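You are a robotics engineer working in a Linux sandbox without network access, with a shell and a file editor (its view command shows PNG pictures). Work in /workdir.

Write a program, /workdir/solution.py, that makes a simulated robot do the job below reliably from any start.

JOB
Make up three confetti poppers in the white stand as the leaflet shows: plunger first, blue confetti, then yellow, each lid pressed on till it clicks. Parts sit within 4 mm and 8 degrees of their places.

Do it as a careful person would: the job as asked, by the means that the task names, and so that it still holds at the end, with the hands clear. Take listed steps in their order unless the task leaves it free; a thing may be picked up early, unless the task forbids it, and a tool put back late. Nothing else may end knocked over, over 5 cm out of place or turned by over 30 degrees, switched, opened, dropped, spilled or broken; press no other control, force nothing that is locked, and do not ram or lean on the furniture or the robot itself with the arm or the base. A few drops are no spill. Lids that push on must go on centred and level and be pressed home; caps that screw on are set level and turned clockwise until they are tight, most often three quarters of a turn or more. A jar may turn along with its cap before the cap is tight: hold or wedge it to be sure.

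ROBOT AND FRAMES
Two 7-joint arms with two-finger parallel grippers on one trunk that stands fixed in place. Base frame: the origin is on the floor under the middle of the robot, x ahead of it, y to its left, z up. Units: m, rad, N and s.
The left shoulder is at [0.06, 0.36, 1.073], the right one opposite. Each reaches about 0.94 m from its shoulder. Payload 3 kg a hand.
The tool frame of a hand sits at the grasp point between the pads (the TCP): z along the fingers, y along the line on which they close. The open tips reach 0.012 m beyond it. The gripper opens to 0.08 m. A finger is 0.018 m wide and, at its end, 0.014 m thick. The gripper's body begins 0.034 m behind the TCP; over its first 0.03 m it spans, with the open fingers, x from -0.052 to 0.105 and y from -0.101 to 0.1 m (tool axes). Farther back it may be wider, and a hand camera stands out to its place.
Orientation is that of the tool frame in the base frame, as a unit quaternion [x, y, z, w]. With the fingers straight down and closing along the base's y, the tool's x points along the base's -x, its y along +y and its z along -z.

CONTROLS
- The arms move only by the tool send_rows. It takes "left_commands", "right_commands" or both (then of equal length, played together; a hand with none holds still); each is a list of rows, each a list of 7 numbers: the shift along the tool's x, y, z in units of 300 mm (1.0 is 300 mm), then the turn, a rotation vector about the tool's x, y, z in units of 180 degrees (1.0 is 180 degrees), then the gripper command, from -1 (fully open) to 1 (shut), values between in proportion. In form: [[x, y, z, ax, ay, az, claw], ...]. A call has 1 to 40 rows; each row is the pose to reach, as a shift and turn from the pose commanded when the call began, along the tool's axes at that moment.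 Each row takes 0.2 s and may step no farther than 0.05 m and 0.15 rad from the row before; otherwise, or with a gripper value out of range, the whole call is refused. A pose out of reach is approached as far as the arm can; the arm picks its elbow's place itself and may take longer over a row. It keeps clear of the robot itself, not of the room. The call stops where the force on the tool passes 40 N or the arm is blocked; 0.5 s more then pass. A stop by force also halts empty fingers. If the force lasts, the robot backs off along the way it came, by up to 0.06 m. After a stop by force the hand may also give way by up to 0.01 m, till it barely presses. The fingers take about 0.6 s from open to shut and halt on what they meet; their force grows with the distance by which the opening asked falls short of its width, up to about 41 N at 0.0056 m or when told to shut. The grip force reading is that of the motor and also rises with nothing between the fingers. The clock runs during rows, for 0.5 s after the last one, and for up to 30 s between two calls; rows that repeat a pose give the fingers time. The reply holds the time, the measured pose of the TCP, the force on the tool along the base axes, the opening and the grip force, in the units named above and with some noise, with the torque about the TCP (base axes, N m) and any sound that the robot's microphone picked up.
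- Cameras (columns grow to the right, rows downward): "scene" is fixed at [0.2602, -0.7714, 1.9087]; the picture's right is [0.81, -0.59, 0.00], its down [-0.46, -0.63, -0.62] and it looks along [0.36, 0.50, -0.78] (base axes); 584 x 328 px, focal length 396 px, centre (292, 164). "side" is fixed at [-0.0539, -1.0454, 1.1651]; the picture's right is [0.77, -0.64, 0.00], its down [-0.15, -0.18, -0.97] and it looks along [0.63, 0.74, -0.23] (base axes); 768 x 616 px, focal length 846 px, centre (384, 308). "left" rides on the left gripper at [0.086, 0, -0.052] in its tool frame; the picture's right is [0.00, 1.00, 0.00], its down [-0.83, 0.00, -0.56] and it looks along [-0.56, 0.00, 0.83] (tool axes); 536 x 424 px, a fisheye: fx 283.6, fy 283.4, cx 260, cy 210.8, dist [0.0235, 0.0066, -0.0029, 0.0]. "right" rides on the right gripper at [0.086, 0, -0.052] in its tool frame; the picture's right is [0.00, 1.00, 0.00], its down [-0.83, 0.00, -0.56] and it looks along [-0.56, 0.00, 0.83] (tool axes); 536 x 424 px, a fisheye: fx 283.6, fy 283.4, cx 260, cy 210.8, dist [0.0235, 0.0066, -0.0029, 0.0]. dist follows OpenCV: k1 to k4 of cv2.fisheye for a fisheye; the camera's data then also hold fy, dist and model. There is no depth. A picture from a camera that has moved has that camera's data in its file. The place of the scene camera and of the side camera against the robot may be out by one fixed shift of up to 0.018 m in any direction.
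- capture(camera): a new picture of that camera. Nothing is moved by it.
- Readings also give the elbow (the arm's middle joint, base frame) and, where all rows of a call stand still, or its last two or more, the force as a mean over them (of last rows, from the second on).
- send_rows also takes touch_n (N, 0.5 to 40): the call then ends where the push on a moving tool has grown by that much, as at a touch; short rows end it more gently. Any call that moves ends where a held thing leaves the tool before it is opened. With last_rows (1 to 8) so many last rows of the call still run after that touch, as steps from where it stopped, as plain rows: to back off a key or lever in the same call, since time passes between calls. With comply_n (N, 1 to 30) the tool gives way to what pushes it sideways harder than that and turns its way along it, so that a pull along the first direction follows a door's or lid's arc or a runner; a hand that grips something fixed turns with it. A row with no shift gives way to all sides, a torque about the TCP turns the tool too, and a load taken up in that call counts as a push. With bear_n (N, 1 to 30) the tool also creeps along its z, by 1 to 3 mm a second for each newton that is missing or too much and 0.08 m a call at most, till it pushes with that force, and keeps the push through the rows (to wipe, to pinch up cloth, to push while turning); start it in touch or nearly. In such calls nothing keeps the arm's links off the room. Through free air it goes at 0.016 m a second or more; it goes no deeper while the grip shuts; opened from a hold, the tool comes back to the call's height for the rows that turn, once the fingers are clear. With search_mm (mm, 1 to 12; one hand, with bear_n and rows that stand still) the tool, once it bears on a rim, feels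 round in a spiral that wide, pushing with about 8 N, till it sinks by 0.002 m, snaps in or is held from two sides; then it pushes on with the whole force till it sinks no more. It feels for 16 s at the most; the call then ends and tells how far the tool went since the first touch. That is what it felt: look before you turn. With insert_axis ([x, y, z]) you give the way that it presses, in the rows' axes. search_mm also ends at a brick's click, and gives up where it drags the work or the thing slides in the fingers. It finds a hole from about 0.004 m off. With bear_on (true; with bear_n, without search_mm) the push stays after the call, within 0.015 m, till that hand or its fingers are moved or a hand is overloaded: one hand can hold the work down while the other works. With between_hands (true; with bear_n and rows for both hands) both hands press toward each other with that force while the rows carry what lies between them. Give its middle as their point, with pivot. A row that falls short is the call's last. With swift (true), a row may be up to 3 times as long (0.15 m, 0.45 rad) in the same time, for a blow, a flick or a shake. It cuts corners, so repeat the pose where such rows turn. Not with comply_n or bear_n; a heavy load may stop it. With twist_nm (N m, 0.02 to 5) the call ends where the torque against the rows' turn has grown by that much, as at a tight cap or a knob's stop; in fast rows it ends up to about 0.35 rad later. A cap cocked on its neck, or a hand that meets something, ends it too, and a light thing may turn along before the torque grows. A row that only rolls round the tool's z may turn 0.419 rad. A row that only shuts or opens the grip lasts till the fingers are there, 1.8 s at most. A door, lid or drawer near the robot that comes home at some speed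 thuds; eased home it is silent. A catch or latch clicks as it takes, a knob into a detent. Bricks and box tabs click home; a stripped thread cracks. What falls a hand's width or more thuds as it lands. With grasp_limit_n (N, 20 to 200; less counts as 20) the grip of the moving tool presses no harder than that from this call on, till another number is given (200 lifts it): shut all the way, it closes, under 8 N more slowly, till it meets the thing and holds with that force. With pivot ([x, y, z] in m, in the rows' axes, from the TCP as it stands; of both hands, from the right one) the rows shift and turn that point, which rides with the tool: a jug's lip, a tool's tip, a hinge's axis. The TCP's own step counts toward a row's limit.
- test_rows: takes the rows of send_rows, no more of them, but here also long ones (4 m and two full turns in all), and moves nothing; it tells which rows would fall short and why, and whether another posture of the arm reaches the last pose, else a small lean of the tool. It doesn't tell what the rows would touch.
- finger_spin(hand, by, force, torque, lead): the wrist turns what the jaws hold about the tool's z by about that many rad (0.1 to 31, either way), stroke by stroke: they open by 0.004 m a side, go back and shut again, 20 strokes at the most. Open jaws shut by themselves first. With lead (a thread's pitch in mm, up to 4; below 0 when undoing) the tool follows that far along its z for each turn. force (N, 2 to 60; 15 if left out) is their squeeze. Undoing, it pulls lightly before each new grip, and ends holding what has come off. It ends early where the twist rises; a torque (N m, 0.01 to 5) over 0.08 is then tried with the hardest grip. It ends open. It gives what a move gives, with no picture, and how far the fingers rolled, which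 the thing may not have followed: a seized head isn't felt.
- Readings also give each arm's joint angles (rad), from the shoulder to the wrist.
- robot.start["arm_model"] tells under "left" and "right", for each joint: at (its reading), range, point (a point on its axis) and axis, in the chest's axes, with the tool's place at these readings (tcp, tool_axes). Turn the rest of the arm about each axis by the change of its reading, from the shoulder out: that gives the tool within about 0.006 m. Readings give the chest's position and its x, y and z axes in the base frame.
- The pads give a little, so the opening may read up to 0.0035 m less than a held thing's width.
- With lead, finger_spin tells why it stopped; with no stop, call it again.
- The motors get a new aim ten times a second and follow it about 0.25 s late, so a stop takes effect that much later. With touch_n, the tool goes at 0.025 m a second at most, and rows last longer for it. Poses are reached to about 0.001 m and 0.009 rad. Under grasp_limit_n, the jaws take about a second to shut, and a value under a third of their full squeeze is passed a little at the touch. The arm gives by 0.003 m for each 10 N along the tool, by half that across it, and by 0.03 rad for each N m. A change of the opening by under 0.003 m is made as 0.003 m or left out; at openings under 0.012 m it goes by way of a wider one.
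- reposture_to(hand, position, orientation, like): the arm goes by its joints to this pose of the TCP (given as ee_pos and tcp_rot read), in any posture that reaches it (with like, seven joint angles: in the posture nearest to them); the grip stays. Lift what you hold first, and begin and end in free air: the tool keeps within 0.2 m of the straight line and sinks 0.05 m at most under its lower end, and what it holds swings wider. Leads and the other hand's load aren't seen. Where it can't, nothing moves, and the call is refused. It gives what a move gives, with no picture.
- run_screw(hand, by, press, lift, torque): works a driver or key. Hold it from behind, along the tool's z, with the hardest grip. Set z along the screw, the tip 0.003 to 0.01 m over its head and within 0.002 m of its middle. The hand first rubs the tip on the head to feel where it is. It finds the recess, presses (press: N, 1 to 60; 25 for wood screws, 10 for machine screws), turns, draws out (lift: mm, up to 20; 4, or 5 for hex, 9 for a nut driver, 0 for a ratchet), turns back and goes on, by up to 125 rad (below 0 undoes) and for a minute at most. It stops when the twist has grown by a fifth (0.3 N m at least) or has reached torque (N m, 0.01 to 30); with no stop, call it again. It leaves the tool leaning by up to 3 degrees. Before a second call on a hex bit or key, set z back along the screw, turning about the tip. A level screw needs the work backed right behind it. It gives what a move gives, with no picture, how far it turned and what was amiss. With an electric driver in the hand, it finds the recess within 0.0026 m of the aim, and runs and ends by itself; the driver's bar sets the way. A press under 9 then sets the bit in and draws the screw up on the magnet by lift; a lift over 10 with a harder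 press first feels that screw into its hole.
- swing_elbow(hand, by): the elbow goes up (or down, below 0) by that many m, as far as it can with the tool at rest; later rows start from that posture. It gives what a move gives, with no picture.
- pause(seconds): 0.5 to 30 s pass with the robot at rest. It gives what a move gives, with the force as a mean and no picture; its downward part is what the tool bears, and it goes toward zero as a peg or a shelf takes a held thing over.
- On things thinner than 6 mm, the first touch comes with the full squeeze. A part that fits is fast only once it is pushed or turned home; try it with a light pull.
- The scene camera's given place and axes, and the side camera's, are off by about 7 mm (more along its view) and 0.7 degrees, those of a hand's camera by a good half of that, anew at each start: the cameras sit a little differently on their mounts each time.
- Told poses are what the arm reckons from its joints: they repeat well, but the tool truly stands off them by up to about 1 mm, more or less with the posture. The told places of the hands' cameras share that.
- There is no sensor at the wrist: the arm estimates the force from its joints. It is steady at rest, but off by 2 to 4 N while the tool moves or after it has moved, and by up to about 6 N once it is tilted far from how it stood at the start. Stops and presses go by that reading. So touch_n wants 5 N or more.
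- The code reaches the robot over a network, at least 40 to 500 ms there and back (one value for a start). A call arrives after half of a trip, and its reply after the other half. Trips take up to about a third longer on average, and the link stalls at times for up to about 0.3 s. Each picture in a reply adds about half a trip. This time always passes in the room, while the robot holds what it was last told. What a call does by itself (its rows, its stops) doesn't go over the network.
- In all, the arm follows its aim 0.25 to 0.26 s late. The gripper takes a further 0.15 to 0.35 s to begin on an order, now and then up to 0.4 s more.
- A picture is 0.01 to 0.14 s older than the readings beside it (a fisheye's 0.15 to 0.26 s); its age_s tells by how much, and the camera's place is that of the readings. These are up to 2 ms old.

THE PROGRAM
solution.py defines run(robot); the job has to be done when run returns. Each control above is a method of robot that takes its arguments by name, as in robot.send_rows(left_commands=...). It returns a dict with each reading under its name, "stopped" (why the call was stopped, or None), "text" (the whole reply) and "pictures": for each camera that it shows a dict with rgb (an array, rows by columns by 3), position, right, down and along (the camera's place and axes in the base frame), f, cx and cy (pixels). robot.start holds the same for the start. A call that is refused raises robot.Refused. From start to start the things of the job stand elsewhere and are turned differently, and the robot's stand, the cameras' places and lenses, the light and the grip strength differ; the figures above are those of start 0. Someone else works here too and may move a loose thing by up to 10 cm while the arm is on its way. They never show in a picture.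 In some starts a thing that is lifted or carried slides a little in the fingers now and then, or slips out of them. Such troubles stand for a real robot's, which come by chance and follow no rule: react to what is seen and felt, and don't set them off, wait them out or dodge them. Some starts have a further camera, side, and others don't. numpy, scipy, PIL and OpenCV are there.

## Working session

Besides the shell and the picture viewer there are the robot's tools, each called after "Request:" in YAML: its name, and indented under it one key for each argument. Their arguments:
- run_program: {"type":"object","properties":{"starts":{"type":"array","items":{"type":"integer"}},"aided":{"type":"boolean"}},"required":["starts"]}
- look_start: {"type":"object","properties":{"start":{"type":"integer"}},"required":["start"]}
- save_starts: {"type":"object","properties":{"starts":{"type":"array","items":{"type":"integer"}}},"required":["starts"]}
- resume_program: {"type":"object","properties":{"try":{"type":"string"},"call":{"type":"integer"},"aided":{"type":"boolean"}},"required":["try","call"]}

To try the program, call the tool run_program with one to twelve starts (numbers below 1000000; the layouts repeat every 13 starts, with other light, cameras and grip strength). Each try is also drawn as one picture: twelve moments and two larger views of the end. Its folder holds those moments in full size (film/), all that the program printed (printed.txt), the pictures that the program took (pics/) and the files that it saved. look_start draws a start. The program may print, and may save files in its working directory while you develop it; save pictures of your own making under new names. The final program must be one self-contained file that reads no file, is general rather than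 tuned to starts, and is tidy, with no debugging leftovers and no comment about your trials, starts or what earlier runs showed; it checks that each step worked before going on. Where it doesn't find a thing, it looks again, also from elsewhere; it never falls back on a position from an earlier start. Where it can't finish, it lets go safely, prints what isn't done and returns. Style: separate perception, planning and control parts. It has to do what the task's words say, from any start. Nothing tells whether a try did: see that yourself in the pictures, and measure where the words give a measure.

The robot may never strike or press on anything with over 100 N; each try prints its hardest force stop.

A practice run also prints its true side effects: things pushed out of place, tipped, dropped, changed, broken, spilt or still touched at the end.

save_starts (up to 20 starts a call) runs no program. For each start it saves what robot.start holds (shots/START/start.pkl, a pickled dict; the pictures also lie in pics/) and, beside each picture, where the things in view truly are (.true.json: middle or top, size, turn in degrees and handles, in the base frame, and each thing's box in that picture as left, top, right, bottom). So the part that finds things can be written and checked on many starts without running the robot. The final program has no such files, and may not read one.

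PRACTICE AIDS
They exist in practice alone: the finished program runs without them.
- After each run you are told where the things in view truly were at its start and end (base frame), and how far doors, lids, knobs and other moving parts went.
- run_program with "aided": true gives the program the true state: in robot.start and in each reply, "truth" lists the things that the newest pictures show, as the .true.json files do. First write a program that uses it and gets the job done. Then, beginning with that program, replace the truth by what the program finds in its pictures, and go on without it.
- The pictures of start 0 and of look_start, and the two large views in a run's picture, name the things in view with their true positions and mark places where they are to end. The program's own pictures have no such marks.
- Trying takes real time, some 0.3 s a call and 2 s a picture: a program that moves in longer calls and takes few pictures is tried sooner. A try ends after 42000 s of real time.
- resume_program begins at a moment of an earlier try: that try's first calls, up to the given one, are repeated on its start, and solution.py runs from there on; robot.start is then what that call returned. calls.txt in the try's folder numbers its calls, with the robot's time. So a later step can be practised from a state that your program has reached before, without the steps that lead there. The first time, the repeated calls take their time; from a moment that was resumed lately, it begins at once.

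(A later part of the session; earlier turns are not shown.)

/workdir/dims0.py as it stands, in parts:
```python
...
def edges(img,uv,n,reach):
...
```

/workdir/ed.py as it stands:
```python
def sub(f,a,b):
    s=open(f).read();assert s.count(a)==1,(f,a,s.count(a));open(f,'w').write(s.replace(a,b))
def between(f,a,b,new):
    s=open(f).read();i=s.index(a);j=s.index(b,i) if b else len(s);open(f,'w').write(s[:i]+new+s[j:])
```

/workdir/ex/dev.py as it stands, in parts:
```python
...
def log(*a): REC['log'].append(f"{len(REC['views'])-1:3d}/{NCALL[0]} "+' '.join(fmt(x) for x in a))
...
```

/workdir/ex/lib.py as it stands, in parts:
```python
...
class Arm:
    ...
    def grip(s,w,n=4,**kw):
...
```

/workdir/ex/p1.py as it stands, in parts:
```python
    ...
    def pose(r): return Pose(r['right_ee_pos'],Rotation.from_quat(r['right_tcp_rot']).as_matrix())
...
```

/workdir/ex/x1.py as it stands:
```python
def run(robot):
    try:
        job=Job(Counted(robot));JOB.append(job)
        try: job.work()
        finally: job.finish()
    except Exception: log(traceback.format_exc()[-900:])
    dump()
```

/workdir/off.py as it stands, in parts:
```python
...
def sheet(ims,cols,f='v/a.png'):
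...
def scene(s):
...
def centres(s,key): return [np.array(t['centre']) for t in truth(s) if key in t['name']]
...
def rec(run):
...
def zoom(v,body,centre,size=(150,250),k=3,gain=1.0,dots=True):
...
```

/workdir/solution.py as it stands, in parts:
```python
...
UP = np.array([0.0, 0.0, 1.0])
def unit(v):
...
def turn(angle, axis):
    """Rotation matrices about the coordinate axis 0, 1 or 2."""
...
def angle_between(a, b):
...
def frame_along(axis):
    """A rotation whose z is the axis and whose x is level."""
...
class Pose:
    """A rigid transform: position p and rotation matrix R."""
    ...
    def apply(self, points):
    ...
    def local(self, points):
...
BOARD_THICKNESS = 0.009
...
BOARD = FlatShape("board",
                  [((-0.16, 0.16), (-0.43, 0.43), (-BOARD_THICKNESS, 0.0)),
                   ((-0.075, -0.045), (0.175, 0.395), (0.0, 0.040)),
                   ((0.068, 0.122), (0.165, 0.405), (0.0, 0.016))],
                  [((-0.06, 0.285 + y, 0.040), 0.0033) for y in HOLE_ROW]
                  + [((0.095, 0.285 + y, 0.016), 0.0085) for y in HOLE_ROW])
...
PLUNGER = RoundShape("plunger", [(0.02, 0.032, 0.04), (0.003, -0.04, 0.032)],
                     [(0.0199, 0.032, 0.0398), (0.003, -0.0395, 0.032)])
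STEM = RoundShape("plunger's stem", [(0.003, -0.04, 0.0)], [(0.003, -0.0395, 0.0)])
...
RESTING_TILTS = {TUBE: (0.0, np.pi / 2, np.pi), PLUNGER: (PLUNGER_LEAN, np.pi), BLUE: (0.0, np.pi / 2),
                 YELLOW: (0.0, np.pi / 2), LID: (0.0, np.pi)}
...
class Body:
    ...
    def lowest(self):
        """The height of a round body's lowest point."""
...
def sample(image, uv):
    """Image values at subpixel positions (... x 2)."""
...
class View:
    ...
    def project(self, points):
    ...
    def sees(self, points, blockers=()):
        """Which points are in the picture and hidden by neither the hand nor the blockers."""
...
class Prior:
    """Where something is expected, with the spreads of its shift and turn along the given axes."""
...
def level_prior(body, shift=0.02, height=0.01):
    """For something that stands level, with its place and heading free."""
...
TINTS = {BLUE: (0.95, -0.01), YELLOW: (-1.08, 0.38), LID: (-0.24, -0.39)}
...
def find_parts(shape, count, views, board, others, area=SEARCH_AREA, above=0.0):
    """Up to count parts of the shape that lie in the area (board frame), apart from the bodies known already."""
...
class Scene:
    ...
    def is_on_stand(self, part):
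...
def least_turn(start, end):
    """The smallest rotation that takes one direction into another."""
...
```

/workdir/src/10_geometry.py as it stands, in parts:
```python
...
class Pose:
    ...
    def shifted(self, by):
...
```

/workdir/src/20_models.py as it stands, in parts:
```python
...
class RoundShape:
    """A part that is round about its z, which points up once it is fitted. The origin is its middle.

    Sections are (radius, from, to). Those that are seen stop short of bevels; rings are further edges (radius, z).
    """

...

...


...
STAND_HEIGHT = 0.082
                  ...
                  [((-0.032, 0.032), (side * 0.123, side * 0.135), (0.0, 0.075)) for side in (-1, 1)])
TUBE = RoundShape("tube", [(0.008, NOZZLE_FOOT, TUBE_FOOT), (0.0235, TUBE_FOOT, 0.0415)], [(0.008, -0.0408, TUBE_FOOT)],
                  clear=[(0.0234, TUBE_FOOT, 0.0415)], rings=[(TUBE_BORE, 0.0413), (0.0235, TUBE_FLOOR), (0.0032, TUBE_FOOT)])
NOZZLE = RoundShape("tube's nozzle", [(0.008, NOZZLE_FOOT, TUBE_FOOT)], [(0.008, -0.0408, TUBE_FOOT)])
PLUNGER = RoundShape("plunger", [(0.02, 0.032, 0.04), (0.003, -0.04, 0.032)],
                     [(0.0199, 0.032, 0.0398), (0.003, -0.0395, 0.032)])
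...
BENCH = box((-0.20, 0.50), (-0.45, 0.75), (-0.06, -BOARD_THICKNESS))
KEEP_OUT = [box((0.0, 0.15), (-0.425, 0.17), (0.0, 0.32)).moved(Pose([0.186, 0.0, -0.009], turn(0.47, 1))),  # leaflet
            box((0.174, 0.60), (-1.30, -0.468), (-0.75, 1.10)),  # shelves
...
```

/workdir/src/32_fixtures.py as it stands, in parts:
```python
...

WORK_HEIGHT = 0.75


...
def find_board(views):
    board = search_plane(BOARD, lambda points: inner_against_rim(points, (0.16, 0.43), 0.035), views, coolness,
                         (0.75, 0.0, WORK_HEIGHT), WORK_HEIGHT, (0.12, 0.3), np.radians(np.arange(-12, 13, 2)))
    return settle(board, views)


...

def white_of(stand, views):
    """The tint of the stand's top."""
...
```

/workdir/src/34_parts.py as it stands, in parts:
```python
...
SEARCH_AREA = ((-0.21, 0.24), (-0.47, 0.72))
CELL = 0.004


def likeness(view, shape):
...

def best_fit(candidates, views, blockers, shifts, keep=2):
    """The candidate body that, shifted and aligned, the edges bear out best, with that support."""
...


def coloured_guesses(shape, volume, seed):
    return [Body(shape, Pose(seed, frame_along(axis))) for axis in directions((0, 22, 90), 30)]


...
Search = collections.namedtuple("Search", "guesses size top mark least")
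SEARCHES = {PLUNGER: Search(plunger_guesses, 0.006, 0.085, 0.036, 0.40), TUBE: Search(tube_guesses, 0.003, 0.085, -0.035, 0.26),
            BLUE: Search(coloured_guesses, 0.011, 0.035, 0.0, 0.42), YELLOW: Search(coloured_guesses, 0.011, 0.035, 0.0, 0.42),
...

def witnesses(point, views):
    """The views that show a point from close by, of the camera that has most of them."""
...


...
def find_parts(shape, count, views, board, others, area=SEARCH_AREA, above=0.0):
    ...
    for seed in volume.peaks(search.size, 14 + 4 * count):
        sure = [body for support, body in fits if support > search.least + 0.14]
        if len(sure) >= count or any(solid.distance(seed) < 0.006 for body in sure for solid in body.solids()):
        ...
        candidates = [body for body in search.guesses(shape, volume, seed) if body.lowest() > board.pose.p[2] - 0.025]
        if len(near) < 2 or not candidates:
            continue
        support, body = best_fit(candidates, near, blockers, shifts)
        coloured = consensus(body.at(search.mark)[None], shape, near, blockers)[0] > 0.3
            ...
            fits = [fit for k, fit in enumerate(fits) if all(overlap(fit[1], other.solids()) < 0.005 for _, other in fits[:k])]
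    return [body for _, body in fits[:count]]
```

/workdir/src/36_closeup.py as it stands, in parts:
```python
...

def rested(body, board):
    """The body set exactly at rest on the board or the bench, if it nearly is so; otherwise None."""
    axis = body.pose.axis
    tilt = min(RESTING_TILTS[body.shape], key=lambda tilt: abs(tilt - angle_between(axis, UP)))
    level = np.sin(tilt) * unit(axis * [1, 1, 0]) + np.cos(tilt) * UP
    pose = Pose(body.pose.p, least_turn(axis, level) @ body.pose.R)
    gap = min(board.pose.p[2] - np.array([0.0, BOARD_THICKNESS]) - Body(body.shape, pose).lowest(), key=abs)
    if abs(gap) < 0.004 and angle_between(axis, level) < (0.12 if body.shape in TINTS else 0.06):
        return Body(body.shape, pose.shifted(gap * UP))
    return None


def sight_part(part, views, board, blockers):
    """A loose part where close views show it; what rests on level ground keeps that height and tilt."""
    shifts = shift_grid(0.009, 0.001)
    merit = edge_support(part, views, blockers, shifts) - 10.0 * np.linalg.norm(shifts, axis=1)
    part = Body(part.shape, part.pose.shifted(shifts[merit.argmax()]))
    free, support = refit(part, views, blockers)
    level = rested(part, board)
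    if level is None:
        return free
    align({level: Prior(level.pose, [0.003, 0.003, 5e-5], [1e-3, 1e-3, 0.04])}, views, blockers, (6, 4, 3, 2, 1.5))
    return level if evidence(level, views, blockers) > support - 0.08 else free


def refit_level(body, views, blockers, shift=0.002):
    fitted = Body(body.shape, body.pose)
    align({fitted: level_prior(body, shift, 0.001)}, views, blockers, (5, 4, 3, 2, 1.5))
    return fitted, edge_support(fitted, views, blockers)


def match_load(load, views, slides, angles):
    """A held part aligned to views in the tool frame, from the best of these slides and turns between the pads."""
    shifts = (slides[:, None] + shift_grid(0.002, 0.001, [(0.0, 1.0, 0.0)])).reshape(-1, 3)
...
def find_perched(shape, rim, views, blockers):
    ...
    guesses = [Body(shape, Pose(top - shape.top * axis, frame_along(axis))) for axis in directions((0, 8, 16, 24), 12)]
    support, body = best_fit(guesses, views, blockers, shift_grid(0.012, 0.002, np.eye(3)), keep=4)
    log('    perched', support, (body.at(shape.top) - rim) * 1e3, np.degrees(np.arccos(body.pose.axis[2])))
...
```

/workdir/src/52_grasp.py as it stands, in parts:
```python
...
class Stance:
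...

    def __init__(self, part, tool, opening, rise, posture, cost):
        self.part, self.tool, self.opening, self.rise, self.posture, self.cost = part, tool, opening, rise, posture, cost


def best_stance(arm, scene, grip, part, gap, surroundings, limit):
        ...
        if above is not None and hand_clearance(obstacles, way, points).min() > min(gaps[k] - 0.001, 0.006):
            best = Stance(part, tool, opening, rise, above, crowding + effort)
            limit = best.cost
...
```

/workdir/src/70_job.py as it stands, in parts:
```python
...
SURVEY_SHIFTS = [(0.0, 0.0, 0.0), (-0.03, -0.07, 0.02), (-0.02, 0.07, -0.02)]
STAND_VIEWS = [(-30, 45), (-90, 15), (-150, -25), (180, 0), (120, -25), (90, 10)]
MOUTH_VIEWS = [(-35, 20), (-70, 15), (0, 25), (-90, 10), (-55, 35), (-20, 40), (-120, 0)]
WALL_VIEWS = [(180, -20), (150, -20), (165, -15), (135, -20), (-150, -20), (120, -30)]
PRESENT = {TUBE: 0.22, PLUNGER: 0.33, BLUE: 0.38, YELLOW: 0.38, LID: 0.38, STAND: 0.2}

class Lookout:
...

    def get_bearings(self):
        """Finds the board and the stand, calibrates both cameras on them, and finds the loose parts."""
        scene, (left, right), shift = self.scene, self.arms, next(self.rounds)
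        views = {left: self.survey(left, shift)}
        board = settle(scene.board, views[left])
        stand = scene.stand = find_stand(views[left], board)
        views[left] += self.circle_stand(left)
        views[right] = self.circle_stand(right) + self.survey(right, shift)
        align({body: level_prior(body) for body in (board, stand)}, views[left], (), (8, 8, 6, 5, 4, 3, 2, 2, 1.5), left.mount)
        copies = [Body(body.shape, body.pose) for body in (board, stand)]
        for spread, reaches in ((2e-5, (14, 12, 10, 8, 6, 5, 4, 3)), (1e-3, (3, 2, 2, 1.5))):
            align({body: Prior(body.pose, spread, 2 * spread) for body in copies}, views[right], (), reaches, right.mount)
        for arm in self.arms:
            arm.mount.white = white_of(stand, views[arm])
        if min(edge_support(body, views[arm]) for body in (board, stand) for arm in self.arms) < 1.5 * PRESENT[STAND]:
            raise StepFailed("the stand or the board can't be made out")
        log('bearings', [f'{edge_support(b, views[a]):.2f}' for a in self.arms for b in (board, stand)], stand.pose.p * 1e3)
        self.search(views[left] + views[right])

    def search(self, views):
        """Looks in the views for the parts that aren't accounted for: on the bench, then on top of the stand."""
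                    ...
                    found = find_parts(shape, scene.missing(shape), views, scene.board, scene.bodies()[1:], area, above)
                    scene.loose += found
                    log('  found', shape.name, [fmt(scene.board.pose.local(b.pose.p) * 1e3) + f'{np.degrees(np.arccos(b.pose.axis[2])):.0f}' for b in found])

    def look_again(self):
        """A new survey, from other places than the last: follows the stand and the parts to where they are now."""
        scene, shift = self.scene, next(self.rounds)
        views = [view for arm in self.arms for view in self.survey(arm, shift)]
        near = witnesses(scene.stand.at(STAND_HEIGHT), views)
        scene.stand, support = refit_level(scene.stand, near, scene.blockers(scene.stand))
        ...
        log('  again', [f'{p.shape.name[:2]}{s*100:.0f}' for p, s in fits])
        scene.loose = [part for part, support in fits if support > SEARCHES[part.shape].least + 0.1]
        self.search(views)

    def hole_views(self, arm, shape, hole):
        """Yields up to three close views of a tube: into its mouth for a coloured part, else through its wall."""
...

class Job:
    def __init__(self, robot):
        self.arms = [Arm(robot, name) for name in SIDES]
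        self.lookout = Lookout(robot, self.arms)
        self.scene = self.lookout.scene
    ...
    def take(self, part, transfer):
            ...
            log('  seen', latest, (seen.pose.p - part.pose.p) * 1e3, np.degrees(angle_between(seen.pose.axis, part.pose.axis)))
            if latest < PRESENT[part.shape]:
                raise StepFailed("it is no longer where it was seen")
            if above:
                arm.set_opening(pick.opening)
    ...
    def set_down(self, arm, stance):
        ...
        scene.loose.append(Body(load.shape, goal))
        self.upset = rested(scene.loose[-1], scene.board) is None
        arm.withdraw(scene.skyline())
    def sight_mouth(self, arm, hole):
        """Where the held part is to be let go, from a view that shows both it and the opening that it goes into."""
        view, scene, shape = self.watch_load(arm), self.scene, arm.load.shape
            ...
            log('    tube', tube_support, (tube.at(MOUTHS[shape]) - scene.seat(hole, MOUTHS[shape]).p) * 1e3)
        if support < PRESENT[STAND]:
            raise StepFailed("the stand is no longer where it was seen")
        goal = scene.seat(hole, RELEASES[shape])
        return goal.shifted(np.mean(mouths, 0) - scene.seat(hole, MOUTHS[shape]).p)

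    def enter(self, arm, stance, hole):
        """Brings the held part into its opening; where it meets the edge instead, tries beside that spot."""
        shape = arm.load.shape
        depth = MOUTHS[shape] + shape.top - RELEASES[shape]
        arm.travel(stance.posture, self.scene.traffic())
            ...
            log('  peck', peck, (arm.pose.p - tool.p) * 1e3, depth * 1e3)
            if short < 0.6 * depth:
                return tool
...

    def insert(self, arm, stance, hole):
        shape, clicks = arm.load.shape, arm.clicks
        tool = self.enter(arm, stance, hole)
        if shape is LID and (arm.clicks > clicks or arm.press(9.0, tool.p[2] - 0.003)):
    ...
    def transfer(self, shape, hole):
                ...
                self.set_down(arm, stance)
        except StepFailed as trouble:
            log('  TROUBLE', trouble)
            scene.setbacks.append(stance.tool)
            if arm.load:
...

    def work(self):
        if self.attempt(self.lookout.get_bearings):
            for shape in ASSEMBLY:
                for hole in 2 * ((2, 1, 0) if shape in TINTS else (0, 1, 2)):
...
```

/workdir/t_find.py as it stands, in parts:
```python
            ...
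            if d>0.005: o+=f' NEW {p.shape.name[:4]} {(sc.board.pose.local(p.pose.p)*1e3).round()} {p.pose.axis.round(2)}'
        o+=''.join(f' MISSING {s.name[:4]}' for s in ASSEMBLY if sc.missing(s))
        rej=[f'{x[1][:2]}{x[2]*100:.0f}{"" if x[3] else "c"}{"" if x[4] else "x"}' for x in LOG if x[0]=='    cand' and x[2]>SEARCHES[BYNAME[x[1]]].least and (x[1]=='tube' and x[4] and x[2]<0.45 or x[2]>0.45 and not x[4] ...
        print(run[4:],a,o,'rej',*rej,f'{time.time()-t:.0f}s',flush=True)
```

View /workdir/v/a.png

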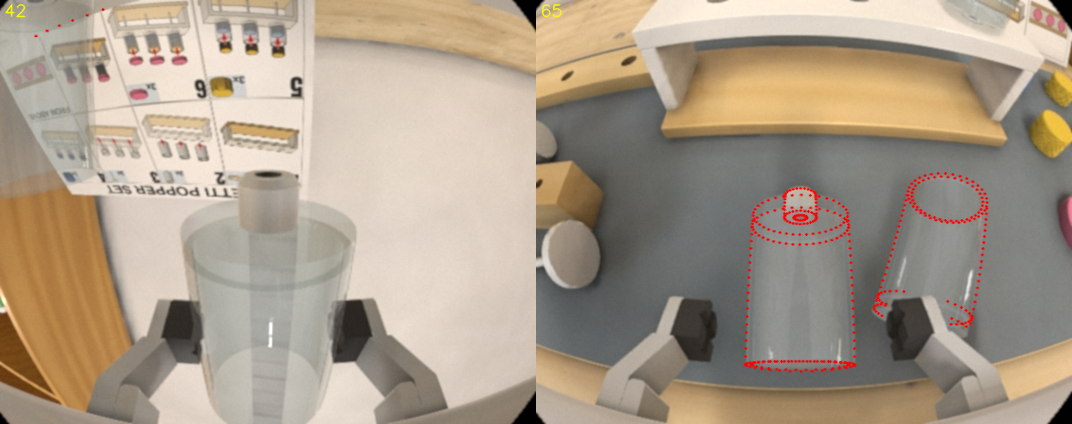

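```bash
cd /workdir && export OMP_NUM_THREADS=1 && cat > /tmp/e.py <<'E'
import sys;sys.path.insert(0,'/workdir')
from ed import *
f='src/34_parts.py'
between(f,'def best_fit(','def coloured_guesses','''def best_fits(candidates, views, blockers, shifts, keep=3):
    """The few distinct candidates that, shifted and aligned, the edges bear out best, as (support, body)."""
    ranked, fits = [], []
    for body in candidates:
        support = edge_support(body, views, blockers, shifts)
        ranked.append((support.max(), Body(body.shape, body.pose.shifted(shifts[support.argmax()]))))
    for _, body in sorted(ranked, key=lambda item: -item[0]):
        if len(fits) < keep and all(np.linalg.norm(body.at(-0.04) - fit.at(-0.04)) > 0.006
                                    or np.linalg.norm(body.at(0.04) - fit.at(0.04)) > 0.016 for _, fit in fits):
            align({body: free_prior(body)}, views, blockers, (5, 4, 3, 2, 2))
            fits.append((evidence(body, views, blockers), body))
    return sorted(fits, key=lambda fit: -fit[0])


''')
between(f,'        if len(near) < 2 or not candidates:','    return [body for _, body in fits[:count]]','''        for support, body in best_fits(candidates, near, blockers, shifts) if len(near) >= 2 else ():
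            coloured = consensus(body.at(search.mark)[None], shape, near, blockers)[0] > 0.3
            log('    cand', shape.name, support, coloured, could_lie(body, board, others), body.pose.p * 1e3)
            if support > (search.least if coloured else SURE) and could_lie(body, board, others):
                fits.append((support, closed_side_up(body, near, blockers) if shape is LID else body))
                break
        fits.sort(key=lambda fit: -fit[0])
        fits = [fit for k, fit in enumerate(fits) if all(overlap(fit[1], other.solids()) < 0.005 for _, other in fits[:k])]
''')
sub(f,'if support > search.least + 0.14]','if support > max(search.least + 0.12, SURE - 0.05)]')
sub(f,'0.085, -0.035, 0.26)','0.085, -0.035, 0.21)')
sub(f,'CELL = 0.004\n','CELL = 0.004\nSURE = 0.45\n')
sub('src/36_closeup.py','shift_grid(0.012, 0.002, np.eye(3)), keep=4)','shift_grid(0.012, 0.002, np.eye(3)), keep=4)[0]')
sub('src/36_closeup.py','support, body = best_fit(','support, body = best_fits(')
f='src/70_job.py'
between(f,'        scene.loose = [part for part, support in fits if','    def hole_views','''        scene.loose = [part for part, support in fits if support > SEARCHES[part.shape].least + 0.12]
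        self.search(views)
        for part, support in fits:
            doubtful = part not in scene.loose and support > 0.8 * PRESENT[part.shape]
            if doubtful and scene.missing(part.shape) and could_lie(part, scene.board, scene.bodies()[1:]):
                scene.loose.append(part)

''')
sub(f,'''            if latest < PRESENT[part.shape]:
''','''            if latest < PRESENT[part.shape]:
                scene.loose.remove(part)
''')
sub(f,'''        if support < PRESENT[STAND]:
            raise StepFailed("the stand is no longer where it was seen")
        goal = scene.seat(hole, RELEASES[shape])
        return goal.shifted(np.mean(mouths, 0) - scene.seat(hole, MOUTHS[shape]).p)
''','''        goal = scene.seat(hole, RELEASES[shape])
        if support >= PRESENT[STAND]:
            return goal.shifted(np.mean(mouths, 0) - scene.seat(hole, MOUTHS[shape]).p)
        if len(visible_outline(scene.stand, view, held)[0]) > 40:
            raise StepFailed("the stand is no longer where it was seen")
        return goal
''')
sub(f,'''from a view that shows both it and the opening that it goes into."""''','''corrected by a new view of it and, if in sight, of its opening."""''')
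sub('t_find.py',"(x[1]=='tube' and x[4] and x[2]<0.45 or x[2]>0.45 and not x[4])]","x[3] and x[4] and min([np.linalg.norm(x[5]/1e3-p.pose.p) for p in sc.loose])>0.006]")
sub('t_find.py',"o+=''.join(f' MISSING","o+=' low '+' '.join(f'{e*100:.0f}' for e in [evidence(p,witnesses(p.pose.p,views),sc.blockers(p)) for p in sc.loose] if e<0.4)\n        o+=''.join(f' MISSING")
E
python3 /tmp/e.py && ./build.sh ex/dev.py ex/x1.py
(timeout 575 python3 t_find.py 014_start42 013_start29 012_start25 014_start40 014_start45 014_start38 > v/o1.txt 2>&1 &  timeout 575 python3 t_find.py 013_start31 012_start26 013_start35 014_start41 014_start46 014_start37 014_start43 > v/o2.txt 2>&1; wait); cat v/o1.txt v/o2.txt | sed 's/start//; s/ low  */ low /; s/ low rej / /' | cut -c1-150
```

```text
42 0  low 39 rej 83s
42 23  low 40 35 rej 32s
42 44  NEW lid [-108. -400.   13.] [0.07 0.01 1.  ] NEW tube [-103.  -31.   23.] [ 0.92 -0.39 -0.01] low 37 26 rej 26s
42 66  NEW tube [-102.   35.   24.] [-1. -0.  0.] NEW tube [-101.  -32.   23.] [ 0.91 -0.41  0.  ] low 30 25 rej 28s
42 83  low 33 rej 24s
29 0  49s
29 37  NEW tube [-101.   37.   24.] [-1.    0.02  0.  ] low 33 rej 25s
29 51  NEW lid [-108. -401.   12.] [-0.01 -0.04  1.  ] NEW tube [-101.   37.   25.] [-1.    0.02  0.  ] low 26 rej 24s
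29 65  NEW tube [-101.   37.   24.] [-1.    0.01  0.01] low 35 rej 26s
29 79  NEW tube [-101.   37.   24.] [-1.    0.01 -0.  ] low 33 rej 24s
25 0  60s
25 24  24s
40 0  40s
40 35  21s
40 66  NEW plun [63. 91. 29.] [-0.02  1.    0.01] low MISSING lid rej 18s
40 97  4s
45 0  35s
31 0  52s
31 41  12s
31 90  4s
26 0  low 38 rej 76s
26 48  low MISSING plun rej 24s
26 70  NEW lid [-163. -402.   17.] [-0.29 -0.15  0.94] low 33 rej 9s
35 0  46s
35 28  30s
35 66  low MISSING plun rej 21s
41 0  46s
41 29  24s
41 61  NEW lid [-107. -401.   16.] [0.23 0.01 0.97] low MISSING plun MISSING yell rej 20s
46 0  52s
46 61  5s
37 0  42s
37 46  12s
43 0  44s
```

```bash
cd /workdir && export OMP_NUM_THREADS=1 && cat > /tmp/e.py <<'E'
import sys;sys.path.insert(0,'/workdir')
from ed import *
f='src/36_closeup.py'
between(f,'def rested(','def refit_level','''def rested(body, board):
    """The body set at its nearest resting tilt on what lies under it, the board or the bench."""
    axis = body.pose.axis
    tilt = min(RESTING_TILTS[body.shape], key=lambda tilt: abs(tilt - angle_between(axis, UP)))
    level = np.sin(tilt) * unit(axis * [1, 1, 0]) + np.cos(tilt) * UP
    pose = Pose(body.pose.p, least_turn(axis, level) @ body.pose.R)
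    over_board = (np.abs(board.pose.local(pose.p)) < BOARD.solids[0].half)[:2].all()
    ground = board.pose.p[2] - (0.0 if over_board else BOARD_THICKNESS)
    return Body(body.shape, pose.shifted((ground - Body(body.shape, pose).lowest()) * UP))


def is_at_rest(body, board):
    """Whether the body lies, or very nearly so, as it would on level ground."""
    level = rested(body, board).pose
    return (np.linalg.norm(level.p - body.pose.p) < 0.004
            and angle_between(level.axis, body.pose.axis) < (0.12 if body.shape in TINTS else 0.06))


def shifted_onto_edges(body, views, blockers):
    shifts = shift_grid(0.009, 0.001)
    merit = edge_support(body, views, blockers, shifts) - 10.0 * np.linalg.norm(shifts, axis=1)
    return Body(body.shape, body.pose.shifted(shifts[merit.argmax()]))


def sight_part(part, views, board, blockers):
    """A loose part where the views show it: at rest on level ground, unless they speak for another height or tilt."""
    free, support = refit(shifted_onto_edges(part, views, blockers), views, blockers)
    level = shifted_onto_edges(rested(part, board), views, blockers)
    align({level: Prior(level.pose, [0.003, 0.003, 5e-5], [1e-3, 1e-3, 0.04])}, views, blockers, (6, 4, 3, 2, 1.5))
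    return level if evidence(level, views, blockers) > support - (0.08 if is_at_rest(part, board) else 0.0) else free


''')
f='src/70_job.py'
sub(f,'self.upset = rested(scene.loose[-1], scene.board) is None','self.upset = not is_at_rest(scene.loose[-1], scene.board)')
sub(f,'''                    scene.loose += found
''','''                    scene.loose += [sight_part(part, witnesses(part.pose.p, views), scene.board, scene.blockers()) for part in found]
''')
sub(f,'doubtful = part not in scene.loose and support > 0.8 * PRESENT[part.shape]','doubtful = part not in scene.loose and (support > 0.8 * PRESENT[part.shape] or not witnesses(part.pose.p, views))')
E
python3 /tmp/e.py && ./build.sh ex/dev.py ex/x1.py && grep -E "^ ?(6[0-9]|7[0-9]|8[0-2])/" runs/014_start40/log.txt | grep -E "==|FAIL|found|again|perched|peck" | sed "s/'bl.*'li[0-9]*', //" | cut -c1-110; cat > t_y.py <<'E'
from off import *
import solution
R=rec('014_start40');a,b=66,77;views=[R[k] for k in range(a,b)];sc=R[b-1].scene
print([(p.shape.name[:2],(sc.board.pose.local(p.pose.p)*1e3).round().tolist()) for p in sc.loose if p.shape is PLUNGER],[len(p) for p in sc.poppers])
sc.loose=[p for p in sc.loose if not(p.shape is PLUNGER and sc.is_on_stand(p))]
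solution.log=lambda *x:x[2]>0.33 and print(x[2:5],(sc.board.pose.local(x[5]/1e3)*1e3).round())
F=find_parts(PLUNGER,1,views,sc.board,sc.bodies()[1:])
for f in F:
    n=witnesses(f.pose.p,views);print([len(visible_outline(f,v,sc.blockers())[0]) for v in n],edge_support(Body(STEM,f.pose),n,sc.blockers()))
    sheet([zoom(v,[f],f.pose.p,(130,110),2) for v in n][:4],4)
E
python3 t_y.py
```

```text
 62/330   peck (0, 0) [0.1 -0.4 2.6] 7.00
 65/346     perched 0.46 [-11.9 -1.7 10.8] 8.40
 65/346   FAILED it doesn't sit in its place
 76/390   again ['pl61', 'pl52']
 76/390 == plunger 1 l w40 p-40 134/46>140/40 c0.6+0.6 True
 81/418   peck (0, 0) [0.1 -0.2 -0.8] 7.00
 82/427 == plunger 2 l w40 p-70 -156/12>140/70 c1.1+0.6 True
[('pl', [22.0, 451.0, 4.0]), ('pl', [44.0, -1.0, 124.0])] [2, 1, 1]
(0.5108349854400625, np.False_, np.False_) [67. 93. 26.]
```

```bash
cd /workdir && cat > /tmp/e.py <<'E'
import sys;sys.path.insert(0,'/workdir')
from ed import *
f='src/34_parts.py'
sub(f,'if support > (search.least if coloured else SURE) and','if support > search.least + (0.0 if coloured else 0.24) and')
sub(f,'max(search.least + 0.12, SURE - 0.05)]','max(search.least + 0.12, 0.4)]')
sub(f,'SURE = 0.45\n','')
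E
python3 /tmp/e.py; cat > pecks.py <<'E'
import glob,re,sys,collections
D=collections.defaultdict(list)
for f in sorted(glob.glob('runs/01[2-9]*/log.txt')+glob.glob('runs/02*/log.txt')):
    for blk in re.split(r'(?= == )',open(f).read())[1:]:
        h=blk.split('\n')[0].split();P=[];L=blk.split('\n')
        for i,l in enumerate(L):
            m=re.search(r'peck (\(.*\)) \[\S+ \S+ (\S+)\]',l)
            if m: P.append((float(m[2]),'STOP' in L[i-1]))
        if P: D[h[1]].append((P,"doesn't sit" in blk,[x for x in h if re.match(r'p-?\d',x)][0],f[5:8]+'/'+f[14:16]))
for k,v in D.items():
    ok=[p[-1][0] for p,bad,_,_ in v if not bad];print(k,len(v),'ok short',min(ok),sorted(ok)[-6:],'stops',sum(p[-1][1] for p,bad,_,_ in v if not bad))
    for p,bad,g,r in v:
        if bad or len(p)>1: print('    ',r,g,'BAD' if bad else 'ok',' '.join(f'{s}{"!"*t}' for s,t in p))
E
python3 pecks.py
```

```text
tube 65 ok short -0.9 [0.8, 0.8, 0.9, 0.9, 0.9, 1.0] stops 5
plunger 68 ok short -0.8 [0.6, 0.8, 0.8, 1.2, 2.6, 3.1] stops 0
     012/23 p-40 ok 3.5 3.2 3.5 2.8 3.1 3.4 2.6
     012/26 p-50 BAD 1.4
     013/35 p-70 BAD 2.5
     014/38 p-40 ok 4.4! 4.6! 0.2
     014/40 p-50 BAD 2.6
     014/41 p-40 BAD 1.4
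blue 64 ok short -0.8 [0.7, 0.7, 0.9, 1.0, 1.3, 1.4] stops 0
yellow 64 ok short -0.8 [0.9, 0.9, 1.0, 1.0, 1.2, 1.5] stops 0
lid 64 ok short -0.3 [1.5, 1.6, 2.0, 2.2, 2.4, 2.8] stops 0
     013/34 p20 ok 6.3! 7.9! 2.8
     013/35 p20 ok 7.7! 8.1! 0.5
```

```bash
cd /workdir && export OMP_NUM_THREADS=1 && cat > /tmp/e.py <<'E'
import sys;sys.path.insert(0,'/workdir')
from ed import *
f='src/70_job.py'
sub(f,'if short < 0.6 * depth:','if short < (0.0012 if shape is PLUNGER else 0.6 * depth):')
sub(f,'''        except StepFailed as trouble:
            log('  TROUBLE', trouble)
''','''        except StepFailed:
''')
E
python3 /tmp/e.py; cat > build.sh <<'E'
#!/bin/bash
# ./build.sh [extra files]: joins the sources into solution.py; without extras the log lines are left out (final build)
cd /workdir
python3 - "$@" <<'P'
import glob,sys,re
parts=[open(f).read().strip('\n') for f in sorted(glob.glob('src/*.py'))+sys.argv[1:]]
s='\n\n\n'.join(parts)+'\n'
if len(sys.argv)==1: s=re.sub(r'(?m)^ *log\(.*\n','',s)
open('solution.py','w').write(s)
P
python3 -m py_compile solution.py
E
./build.sh && grep -nE "\blog\(|desc\(|fmt\(" solution.py | grep -v np.log; awk 'length>120{print FILENAME":"FNR": "$0}' src/*.py | grep -v " log(" | sed 's/^src.//; s/:  */: /'; python3 -m pyflakes solution.py 2>&1 | head -3
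```

```text
20_models.py:56: clear=[(0.0234, TUBE_FOOT, 0.0415)], rings=[(TUBE_BORE, 0.0413), (0.0235, TUBE_FLOOR), (0.0032, TUBE_FOOT)])
32_fixtures.py:80: points = stand.pose.apply([(x, y, STAND_HEIGHT + 0.001) for x in (-0.02, 0.02) for y in np.linspace(-0.12, 0.12, 9)])
34_parts.py:44: self.flat = np.concatenate([consensus(batch, shape, views, fixtures) for batch in np.array_split(self.points, 12)])
34_parts.py:113: guesses += [Body(shape, Pose(centres[i] - back * axes[j], frame_along(axes[j]))) for back in (0.024, 0.036, 0.048)]
34_parts.py:126: SEARCHES = {PLUNGER: Search(plunger_guesses, 0.006, 0.085, 0.036, 0.40), TUBE: Search(tube_guesses, 0.003, 0.085, -0.035, 0.21),
34_parts.py:127: BLUE: Search(coloured_guesses, 0.011, 0.035, 0.0, 0.42), YELLOW: Search(coloured_guesses, 0.011, 0.035, 0.0, 0.42),
34_parts.py:183: fits = [fit for k, fit in enumerate(fits) if all(overlap(fit[1], other.solids()) < 0.005 for _, other in fits[:k])]
36_closeup.py:86: return body.shape not in TINTS or np.mean([sample(likeness(view, body.shape), view.project(top)) for view in views]) > 127
40_scene.py:31: return [Body(shape, self.seat(hole, SEATS[shape])) for hole, shapes in enumerate(self.poppers) for shape in shapes]
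50_motion.py:120: nodes = np.array([start, end] + [a for q in (start, (start + end) / 2, end) for a in detours(model, solids, points, q)])
52_grasp.py:74: self.part, self.tool, self.opening, self.rise, self.posture, self.cost = part, tool, opening, rise, posture, cost
52_grasp.py:121: stance = best_stance(arm, scene, grip, part, gap, at_part, (pick.cost if pick else limit - grip.cost) - extra)
70_job.py:56: align({body: level_prior(body) for body in (board, stand)}, views[left], (), (8, 8, 6, 5, 4, 3, 2, 2, 1.5), left.mount)
70_job.py:59: align({body: Prior(body.pose, spread, 2 * spread) for body in copies}, views[right], (), reaches, right.mount)
70_job.py:75: scene.loose += [sight_part(part, witnesses(part.pose.p, views), scene.board, scene.blockers()) for part in found]
70_job.py:92: doubtful = part not in scene.loose and (support > 0.8 * PRESENT[part.shape] or not witnesses(part.pose.p, views))
70_job.py:344: print(f"Not done: popper {hole + 1} lacks its " + ", ".join(shape.name for shape in ASSEMBLY[len(popper):]))
python3.13: No module named pyflakes
```

```bash
cd /workdir && export OMP_NUM_THREADS=1 && cat > /tmp/e.py <<'E'
import sys;sys.path.insert(0,'/workdir')
from ed import *
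f='src/20_models.py'
between(f,'TUBE = RoundShape("tube"','NOZZLE = ','''TUBE = RoundShape("tube", [(0.008, NOZZLE_FOOT, TUBE_FOOT), (0.0235, TUBE_FOOT, 0.0415)],
                  [(0.008, -0.0408, TUBE_FOOT)], clear=[(0.0234, TUBE_FOOT, 0.0415)],
                  rings=[(TUBE_BORE, 0.0413), (0.0235, TUBE_FLOOR), (0.0032, TUBE_FOOT)])
''')
sub(f,'''    Sections are (radius, from, to). Those that are seen stop short of bevels; rings are further edges (radius, z).''','''    Sections are (radius, from, to). Those that are seen, or clear, stop short of bevels; rings are further edges.''')
sub(f,'KEEP_OUT = [','# Room that the arms keep out of, in the frame of the board.\nKEEP_OUT = [')
f='src/32_fixtures.py'
sub(f,'''    points = stand.pose.apply([(x, y, STAND_HEIGHT + 0.001) for x in (-0.02, 0.02) for y in np.linspace(-0.12, 0.12, 9)])
    return np.median(np.concatenate([sample(tint(view), view.project(points))[view.sees(points)] for view in views]), 0)''','''    points = stand.pose.apply(list(itertools.product((-0.02, 0.02), np.linspace(-0.12, 0.12, 9), [STAND_HEIGHT + 0.001])))
    tints = [sample(tint(view), view.project(points))[view.sees(points)] for view in views]
    return np.median(np.concatenate(tints), 0)''')
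sub(f,'''    points = stand.pose.apply(list(itertools.product((-0.02, 0.02), np.linspace(-0.12, 0.12, 9), [STAND_HEIGHT + 0.001])))
''','''    height = STAND_HEIGHT + 0.001
    points = stand.pose.apply([(x, y, height) for x in (-0.02, 0.02) for y in np.linspace(-0.12, 0.12, 9)])
''')
sub(f,'WORK_HEIGHT = 0.75\n','WORK_PLACE = (0.75, 0.0, 0.75)  # the middle of the search for the board\n')
sub(f,'(0.75, 0.0, WORK_HEIGHT), WORK_HEIGHT, (0.12, 0.3)','WORK_PLACE, WORK_PLACE[2], (0.12, 0.3)')
f='src/34_parts.py'
sub(f,'''        self.flat = np.concatenate([consensus(batch, shape, views, fixtures) for batch in np.array_split(self.points, 12)])
''','''        batches = np.array_split(self.points, 12)
        self.flat = np.concatenate([consensus(batch, shape, views, fixtures) for batch in batches])
''')
sub(f,'''        guesses += [Body(shape, Pose(centres[i] - back * axes[j], frame_along(axes[j]))) for back in (0.024, 0.036, 0.048)]
''','''        guesses += [Body(shape, Pose(centres[i] - back * axes[j], frame_along(axes[j])))
                    for back in (0.024, 0.036, 0.048)]
''')
between(f,'SEARCHES = {','def witnesses','''SEARCHES = {TUBE: Search(tube_guesses, 0.003, 0.085, -0.035, 0.21),
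            PLUNGER: Search(plunger_guesses, 0.006, 0.085, 0.036, 0.40),
            BLUE: Search(coloured_guesses, 0.011, 0.035, 0.0, 0.42),
            YELLOW: Search(coloured_guesses, 0.011, 0.035, 0.0, 0.42),
            LID: Search(coloured_guesses, 0.014, 0.04, 0.0, 0.42)}


''')
sub(f,'''        fits = [fit for k, fit in enumerate(fits) if all(overlap(fit[1], other.solids()) < 0.005 for _, other in fits[:k])]
''','''        fits = [(support, body) for k, (support, body) in enumerate(fits)
                if all(overlap(body, better.solids()) < 0.005 for _, better in fits[:k])]
''')
sub(f,'''def coloured_guesses(shape, volume, seed):
''','''def coloured_guesses(shape, volume, seed):
    """Stacks or lids with their middle at the seed: upright, leaning or on their side."""
''')
sub('src/36_closeup.py','''    return body.shape not in TINTS or np.mean([sample(likeness(view, body.shape), view.project(top)) for view in views]) > 127
''','''    return (body.shape not in TINTS
            or np.mean([sample(likeness(view, body.shape), view.project(top)) for view in views]) > 127)
''')
sub('src/40_scene.py','''SEATS[shape])) for hole, shapes in enumerate(self.poppers) for shape in shapes]''','''SEATS[shape]))
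                for hole, shapes in enumerate(self.poppers) for shape in shapes]''')
sub('src/50_motion.py','''    nodes = np.array([start, end] + [a for q in (start, (start + end) / 2, end) for a in detours(model, solids, points, q)])
''','''    byways = [byway for q in (start, (start + end) / 2, end) for byway in detours(model, solids, points, q)]
    nodes = np.array([start, end] + byways)
''')
f='src/52_grasp.py'
sub(f,'''    def __init__(self, part, tool, opening, rise, posture, cost):
        self.part, self.tool, self.opening, self.rise, self.posture, self.cost = part, tool, opening, rise, posture, cost
''','''    def __init__(self, part, tool, opening, posture, cost):
        self.part, self.tool, self.opening, self.posture, self.cost = part, tool, opening, posture, cost
''')
sub(f,'Stance(part, tool, opening, rise, above,','Stance(part, tool, opening, above,')
sub(f,'''            stance = best_stance(arm, scene, grip, part, gap, at_part, (pick.cost if pick else limit - grip.cost) - extra)
''','''            budget = pick.cost if pick else limit - grip.cost
            stance = best_stance(arm, scene, grip, part, gap, at_part, budget - extra)
''')
f='src/70_job.py'
between(f,'    def get_bearings','    def search','''    def get_bearings(self):
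        """Finds the board and the stand, calibrates both cameras on them, and finds the loose parts."""
        scene, (left, right), shift = self.scene, self.arms, next(self.rounds)
        views = {left: self.survey(left, shift)}
        settle(scene.board, views[left])
        scene.stand = find_stand(views[left], scene.board)
        views[left] += self.circle_stand(left)
        views[right] = self.circle_stand(right) + self.survey(right, shift)
        fixtures = (scene.board, scene.stand)
        calibrate(fixtures, views[left], views[right])
        log('bearings', [f'{edge_support(b, views[a]):.2f}' for a in self.arms for b in fixtures], scene.stand.pose.p * 1e3)
        if min(edge_support(body, views[arm]) for body in fixtures for arm in self.arms) < 1.5 * PRESENT[STAND]:
            left.mount.pose, right.mount.pose = Pose(), Pose()
            scene.board = find_board(views[left] + views[right])
            raise StepFailed("the stand or the board can't be made out")
        for arm in self.arms:
            arm.mount.white = white_of(scene.stand, views[arm])
        self.search(views[left] + views[right])

''')
sub('src/32_fixtures.py','def white_of(','''def calibrate(fixtures, first, second):
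    """Fits the fixtures and one camera's mount to that camera's views, then the other camera's mount to both."""
    for view in first[:1]:
        align({body: level_prior(body) for body in fixtures}, first, (), (8, 8, 6, 5, 4, 3, 2, 2, 1.5), view.mount)
    copies = [Body(body.shape, body.pose) for body in fixtures]
    for view in second[:1]:
        for spread, reaches in ((2e-5, (14, 12, 10, 8, 6, 5, 4, 3)), (1e-3, (3, 2, 2, 1.5))):
            align({body: Prior(body.pose, spread, 2 * spread) for body in copies}, second, (), reaches, view.mount)


def white_of(''')
between('src/32_fixtures.py','def calibrate(','def white_of(','''def calibrate(fixtures, views, first, second):
    """Fits the fixtures and the first camera mount to the views taken by it, then the second mount to the fixtures."""
    own = [view for view in views if view.mount is first]
    align({body: level_prior(body) for body in fixtures}, own, (), (8, 8, 6, 5, 4, 3, 2, 2, 1.5), first)
    copies, own = [Body(body.shape, body.pose) for body in fixtures], [view for view in views if view.mount is second]
    for spread, reaches in ((2e-5, (14, 12, 10, 8, 6, 5, 4, 3)), (1e-3, (3, 2, 2, 1.5))):
        align({body: Prior(body.pose, spread, 2 * spread) for body in copies}, own, (), reaches, second)


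''')
sub(f,'calibrate(fixtures, views[left], views[right])','calibrate(fixtures, views[left] + views[right], left.mount, right.mount)')
sub(f,'''                    scene.loose += [sight_part(part, witnesses(part.pose.p, views), scene.board, scene.blockers()) for part in found]
''','''                    scene.loose += [sight_part(part, witnesses(part.pose.p, views), scene.board, scene.blockers())
                                    for part in found]
''')
sub(f,'''            doubtful = part not in scene.loose and (support > 0.8 * PRESENT[part.shape] or not witnesses(part.pose.p, views))
            if doubtful and scene.missing(part.shape) and could_lie(part, scene.board, scene.bodies()[1:]):
                scene.loose.append(part)
''','''            gone = support < 0.8 * PRESENT[part.shape] and witnesses(part.pose.p, views)
            if not gone and part not in scene.loose and scene.missing(part.shape):
                if could_lie(part, scene.board, scene.bodies()[1:]):
                    scene.loose.append(part)
''')
sub(f,'''"""A new survey, from other places than the last: follows the stand and the parts to where they are now."""''','''"""A new survey, from other places than the last: follows the stand and the parts to where they are now.

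        A part that shows only faintly at its place is searched for, and stays there if it is found nowhere else.
        """''')
sub(f,'''                print(f"Not done: popper {hole + 1} lacks its " + ", ".join(shape.name for shape in ASSEMBLY[len(popper):]))
''','''                lacking = ", ".join(shape.name for shape in ASSEMBLY[len(popper):])
                print(f"Not done: popper {hole + 1} lacks its {lacking}.")
''')
sub(f,'PRESENT = {','# The least edge support by which a thing counts as being where it is looked for.\nPRESENT = {')
sub(f,'STAND_VIEWS = [','# Azimuths and pitches of the left hand for close views; those of the right hand are their mirror images.\nSTAND_VIEWS = [')
sub(f,'''class Job:
''','''class Job:
    """Fits the parts one by one, checks each step, and looks round anew after any that fails."""

''')
sub(f,'''    def insert(self, arm, stance, hole):
''','''    def insert(self, arm, stance, hole):
        """Puts the held part in, lets go and checks that it sits; a lid is first pushed on as far as the grip holds."""
''')
sub(f,'''    def work(self):
''','''    def work(self):
        """Each kind of part in the leaflet's order, going twice over the holes so that a failed one gets a new turn."""
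''')
E
python3 /tmp/e.py && ./build.sh && awk 'length>120{print FNR": "$0}' solution.py; grep -c "\.rise" solution.py; ./build.sh ex/dev.py ex/x1.py; (timeout 500 python3 t_find.py 014_start40 014_start41 012_start26 > v/o1.txt 2>&1 &  timeout 500 python3 t_plan.py 3 > v/o2.txt 2>&1; timeout 400 python3 t_find.py 013_start28 014_start46 >> v/o2.txt 2>&1; wait); cat v/o1.txt v/o2.txt | sed 's/start//; s/ low  */ low /; s/ low rej / /' | cut -c1-170
```

```text
0
40 0  41s
40 35  22s
40 66  low MISSING plun MISSING lid rej 19s
40 97  5s
41 0  47s
41 29  25s
41 61  low MISSING plun MISSING yell rej li59 20s
26 0  low 38 rej 69s
26 48  low MISSING plun rej 24s
26 70  NEW lid [-158. -415.   -3.] [0. 0. 1.] li46 10s
3 tube  | r p-30 -150/29>-160/30 c0.5+0.6 | l p-30 -180/30>120/30 c0.4+0.7 | SHIFT w70 l p180 173/30>-90/20 c0.8+0.6 l p-30 17/61>120/30 c0.5+0.6 10s
3 plun  | SHIFT w8 l p180 -168/23>95/24 c0.6+0.5 r p-40 -9/38>-120/40 c0.6+0.6 | SHIFT w8 l p180 -34/61>-85/24 c1.2+0.5 l p-40 -9/38>140/40 c0.5+0.6 | SHIFT w8 l p180 -16
3 blue  | r p20 -0/17>30/20 c0.6+0.7 | r p30 39/30>40/30 c0.7+0.7 | r p30 60/32>40/30 c2.0+0.9 13s
28 0  44s
46 0  52s
46 61  5s
```

```bash
cd /workdir && export OMP_NUM_THREADS=1 && cat > t_sight.py <<'E'
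from off import *
import re
# replays the close looks of takes and lists those where sight_part now differs from the log
for run in sys.argv[1:]:
    R=rec(run);L={int(l.split('/')[0]):l for l in R.log if '  seen ' in l};o=''
    for k,l in L.items():
        views=[R[j] for j in ([k-1,k] if k-1 in L else [k])];sc=views[-1].scene;v=views[-1]
        part=min(sc.loose,key=lambda b:np.linalg.norm((b.pose.p-v.tool.p)[:2]));bl=sc.blockers(part)
        a=sight_part(part,views,sc.board,bl);old=np.array(re.search(r'\[(.*)\]',l)[1].split(),float);new=(a.pose.p-part.pose.p)*1e3
        if np.linalg.norm(old-new)>1.0 and float(l.split()[2])>0.15: o+=f'\n   {k} {part.shape.name[:4]} tilt {np.degrees(np.arccos(part.pose.axis[2])):.0f}>{np.degrees(np.arccos(a.pose.axis[2])):.0f} new {new.round(1)} {evidence(a,views[-1:],bl):.2f} old {old} {l.split()[2]}'
    print(run[4:],len(L),o,end='; ',flush=True)
E
(timeout 570 python3 t_sight.py 012_start26 014_start37 014_start38 014_start40 014_start41 013_start28 > v/o1.txt 2>&1 & timeout 570 python3 t_sight.py 014_start42 014_start43 014_start45 014_start46 013_start27 013_start35 > v/o2.txt 2>&1; wait); cat v/o1.txt v/o2.txt
```

```text
start26 38 ; start37 31 ; start38 36 ; start40 36 ; start41 38 ; start28 34 ; start42 44 ; start43 34 ; start45 34 
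   93 yell tilt 3>0 new [ 0.4 -0.5 -8.9] 0.61 old [ 0.4 -0.5  0.1] 0.66
   94 yell tilt 3>2 new [ 0.3 -0.6  2.8] 0.62 old [ 0.  -0.6  0.1] 0.65; start46 34 ; start27 30 ; start35 36 ; 
```

```bash
cd /workdir && export OMP_NUM_THREADS=1 && python3 - <<'E'
from ed import *
sub('src/36_closeup.py','< BOARD.solids[0].half)[:2].all()','< BOARD.solids[0].half + 0.012)[:2].all()')
E
./build.sh ex/dev.py ex/x1.py && (timeout 500 python3 t_sight.py 014_start45 014_start46 014_start41 014_start37 > v/o1.txt 2>&1 & timeout 500 python3 t_sight.py 012_start26 014_start40 013_start34 013_start30 > v/o2.txt 2>&1; wait); cat v/o1.txt v/o2.txt; cp solution.py v/sol_015.py
```

```text
start45 34 ; start46 34 ; start41 38 ; start37 31 ; start26 38 ; start40 36 ; start34 36 ; start30 34 ; 
```

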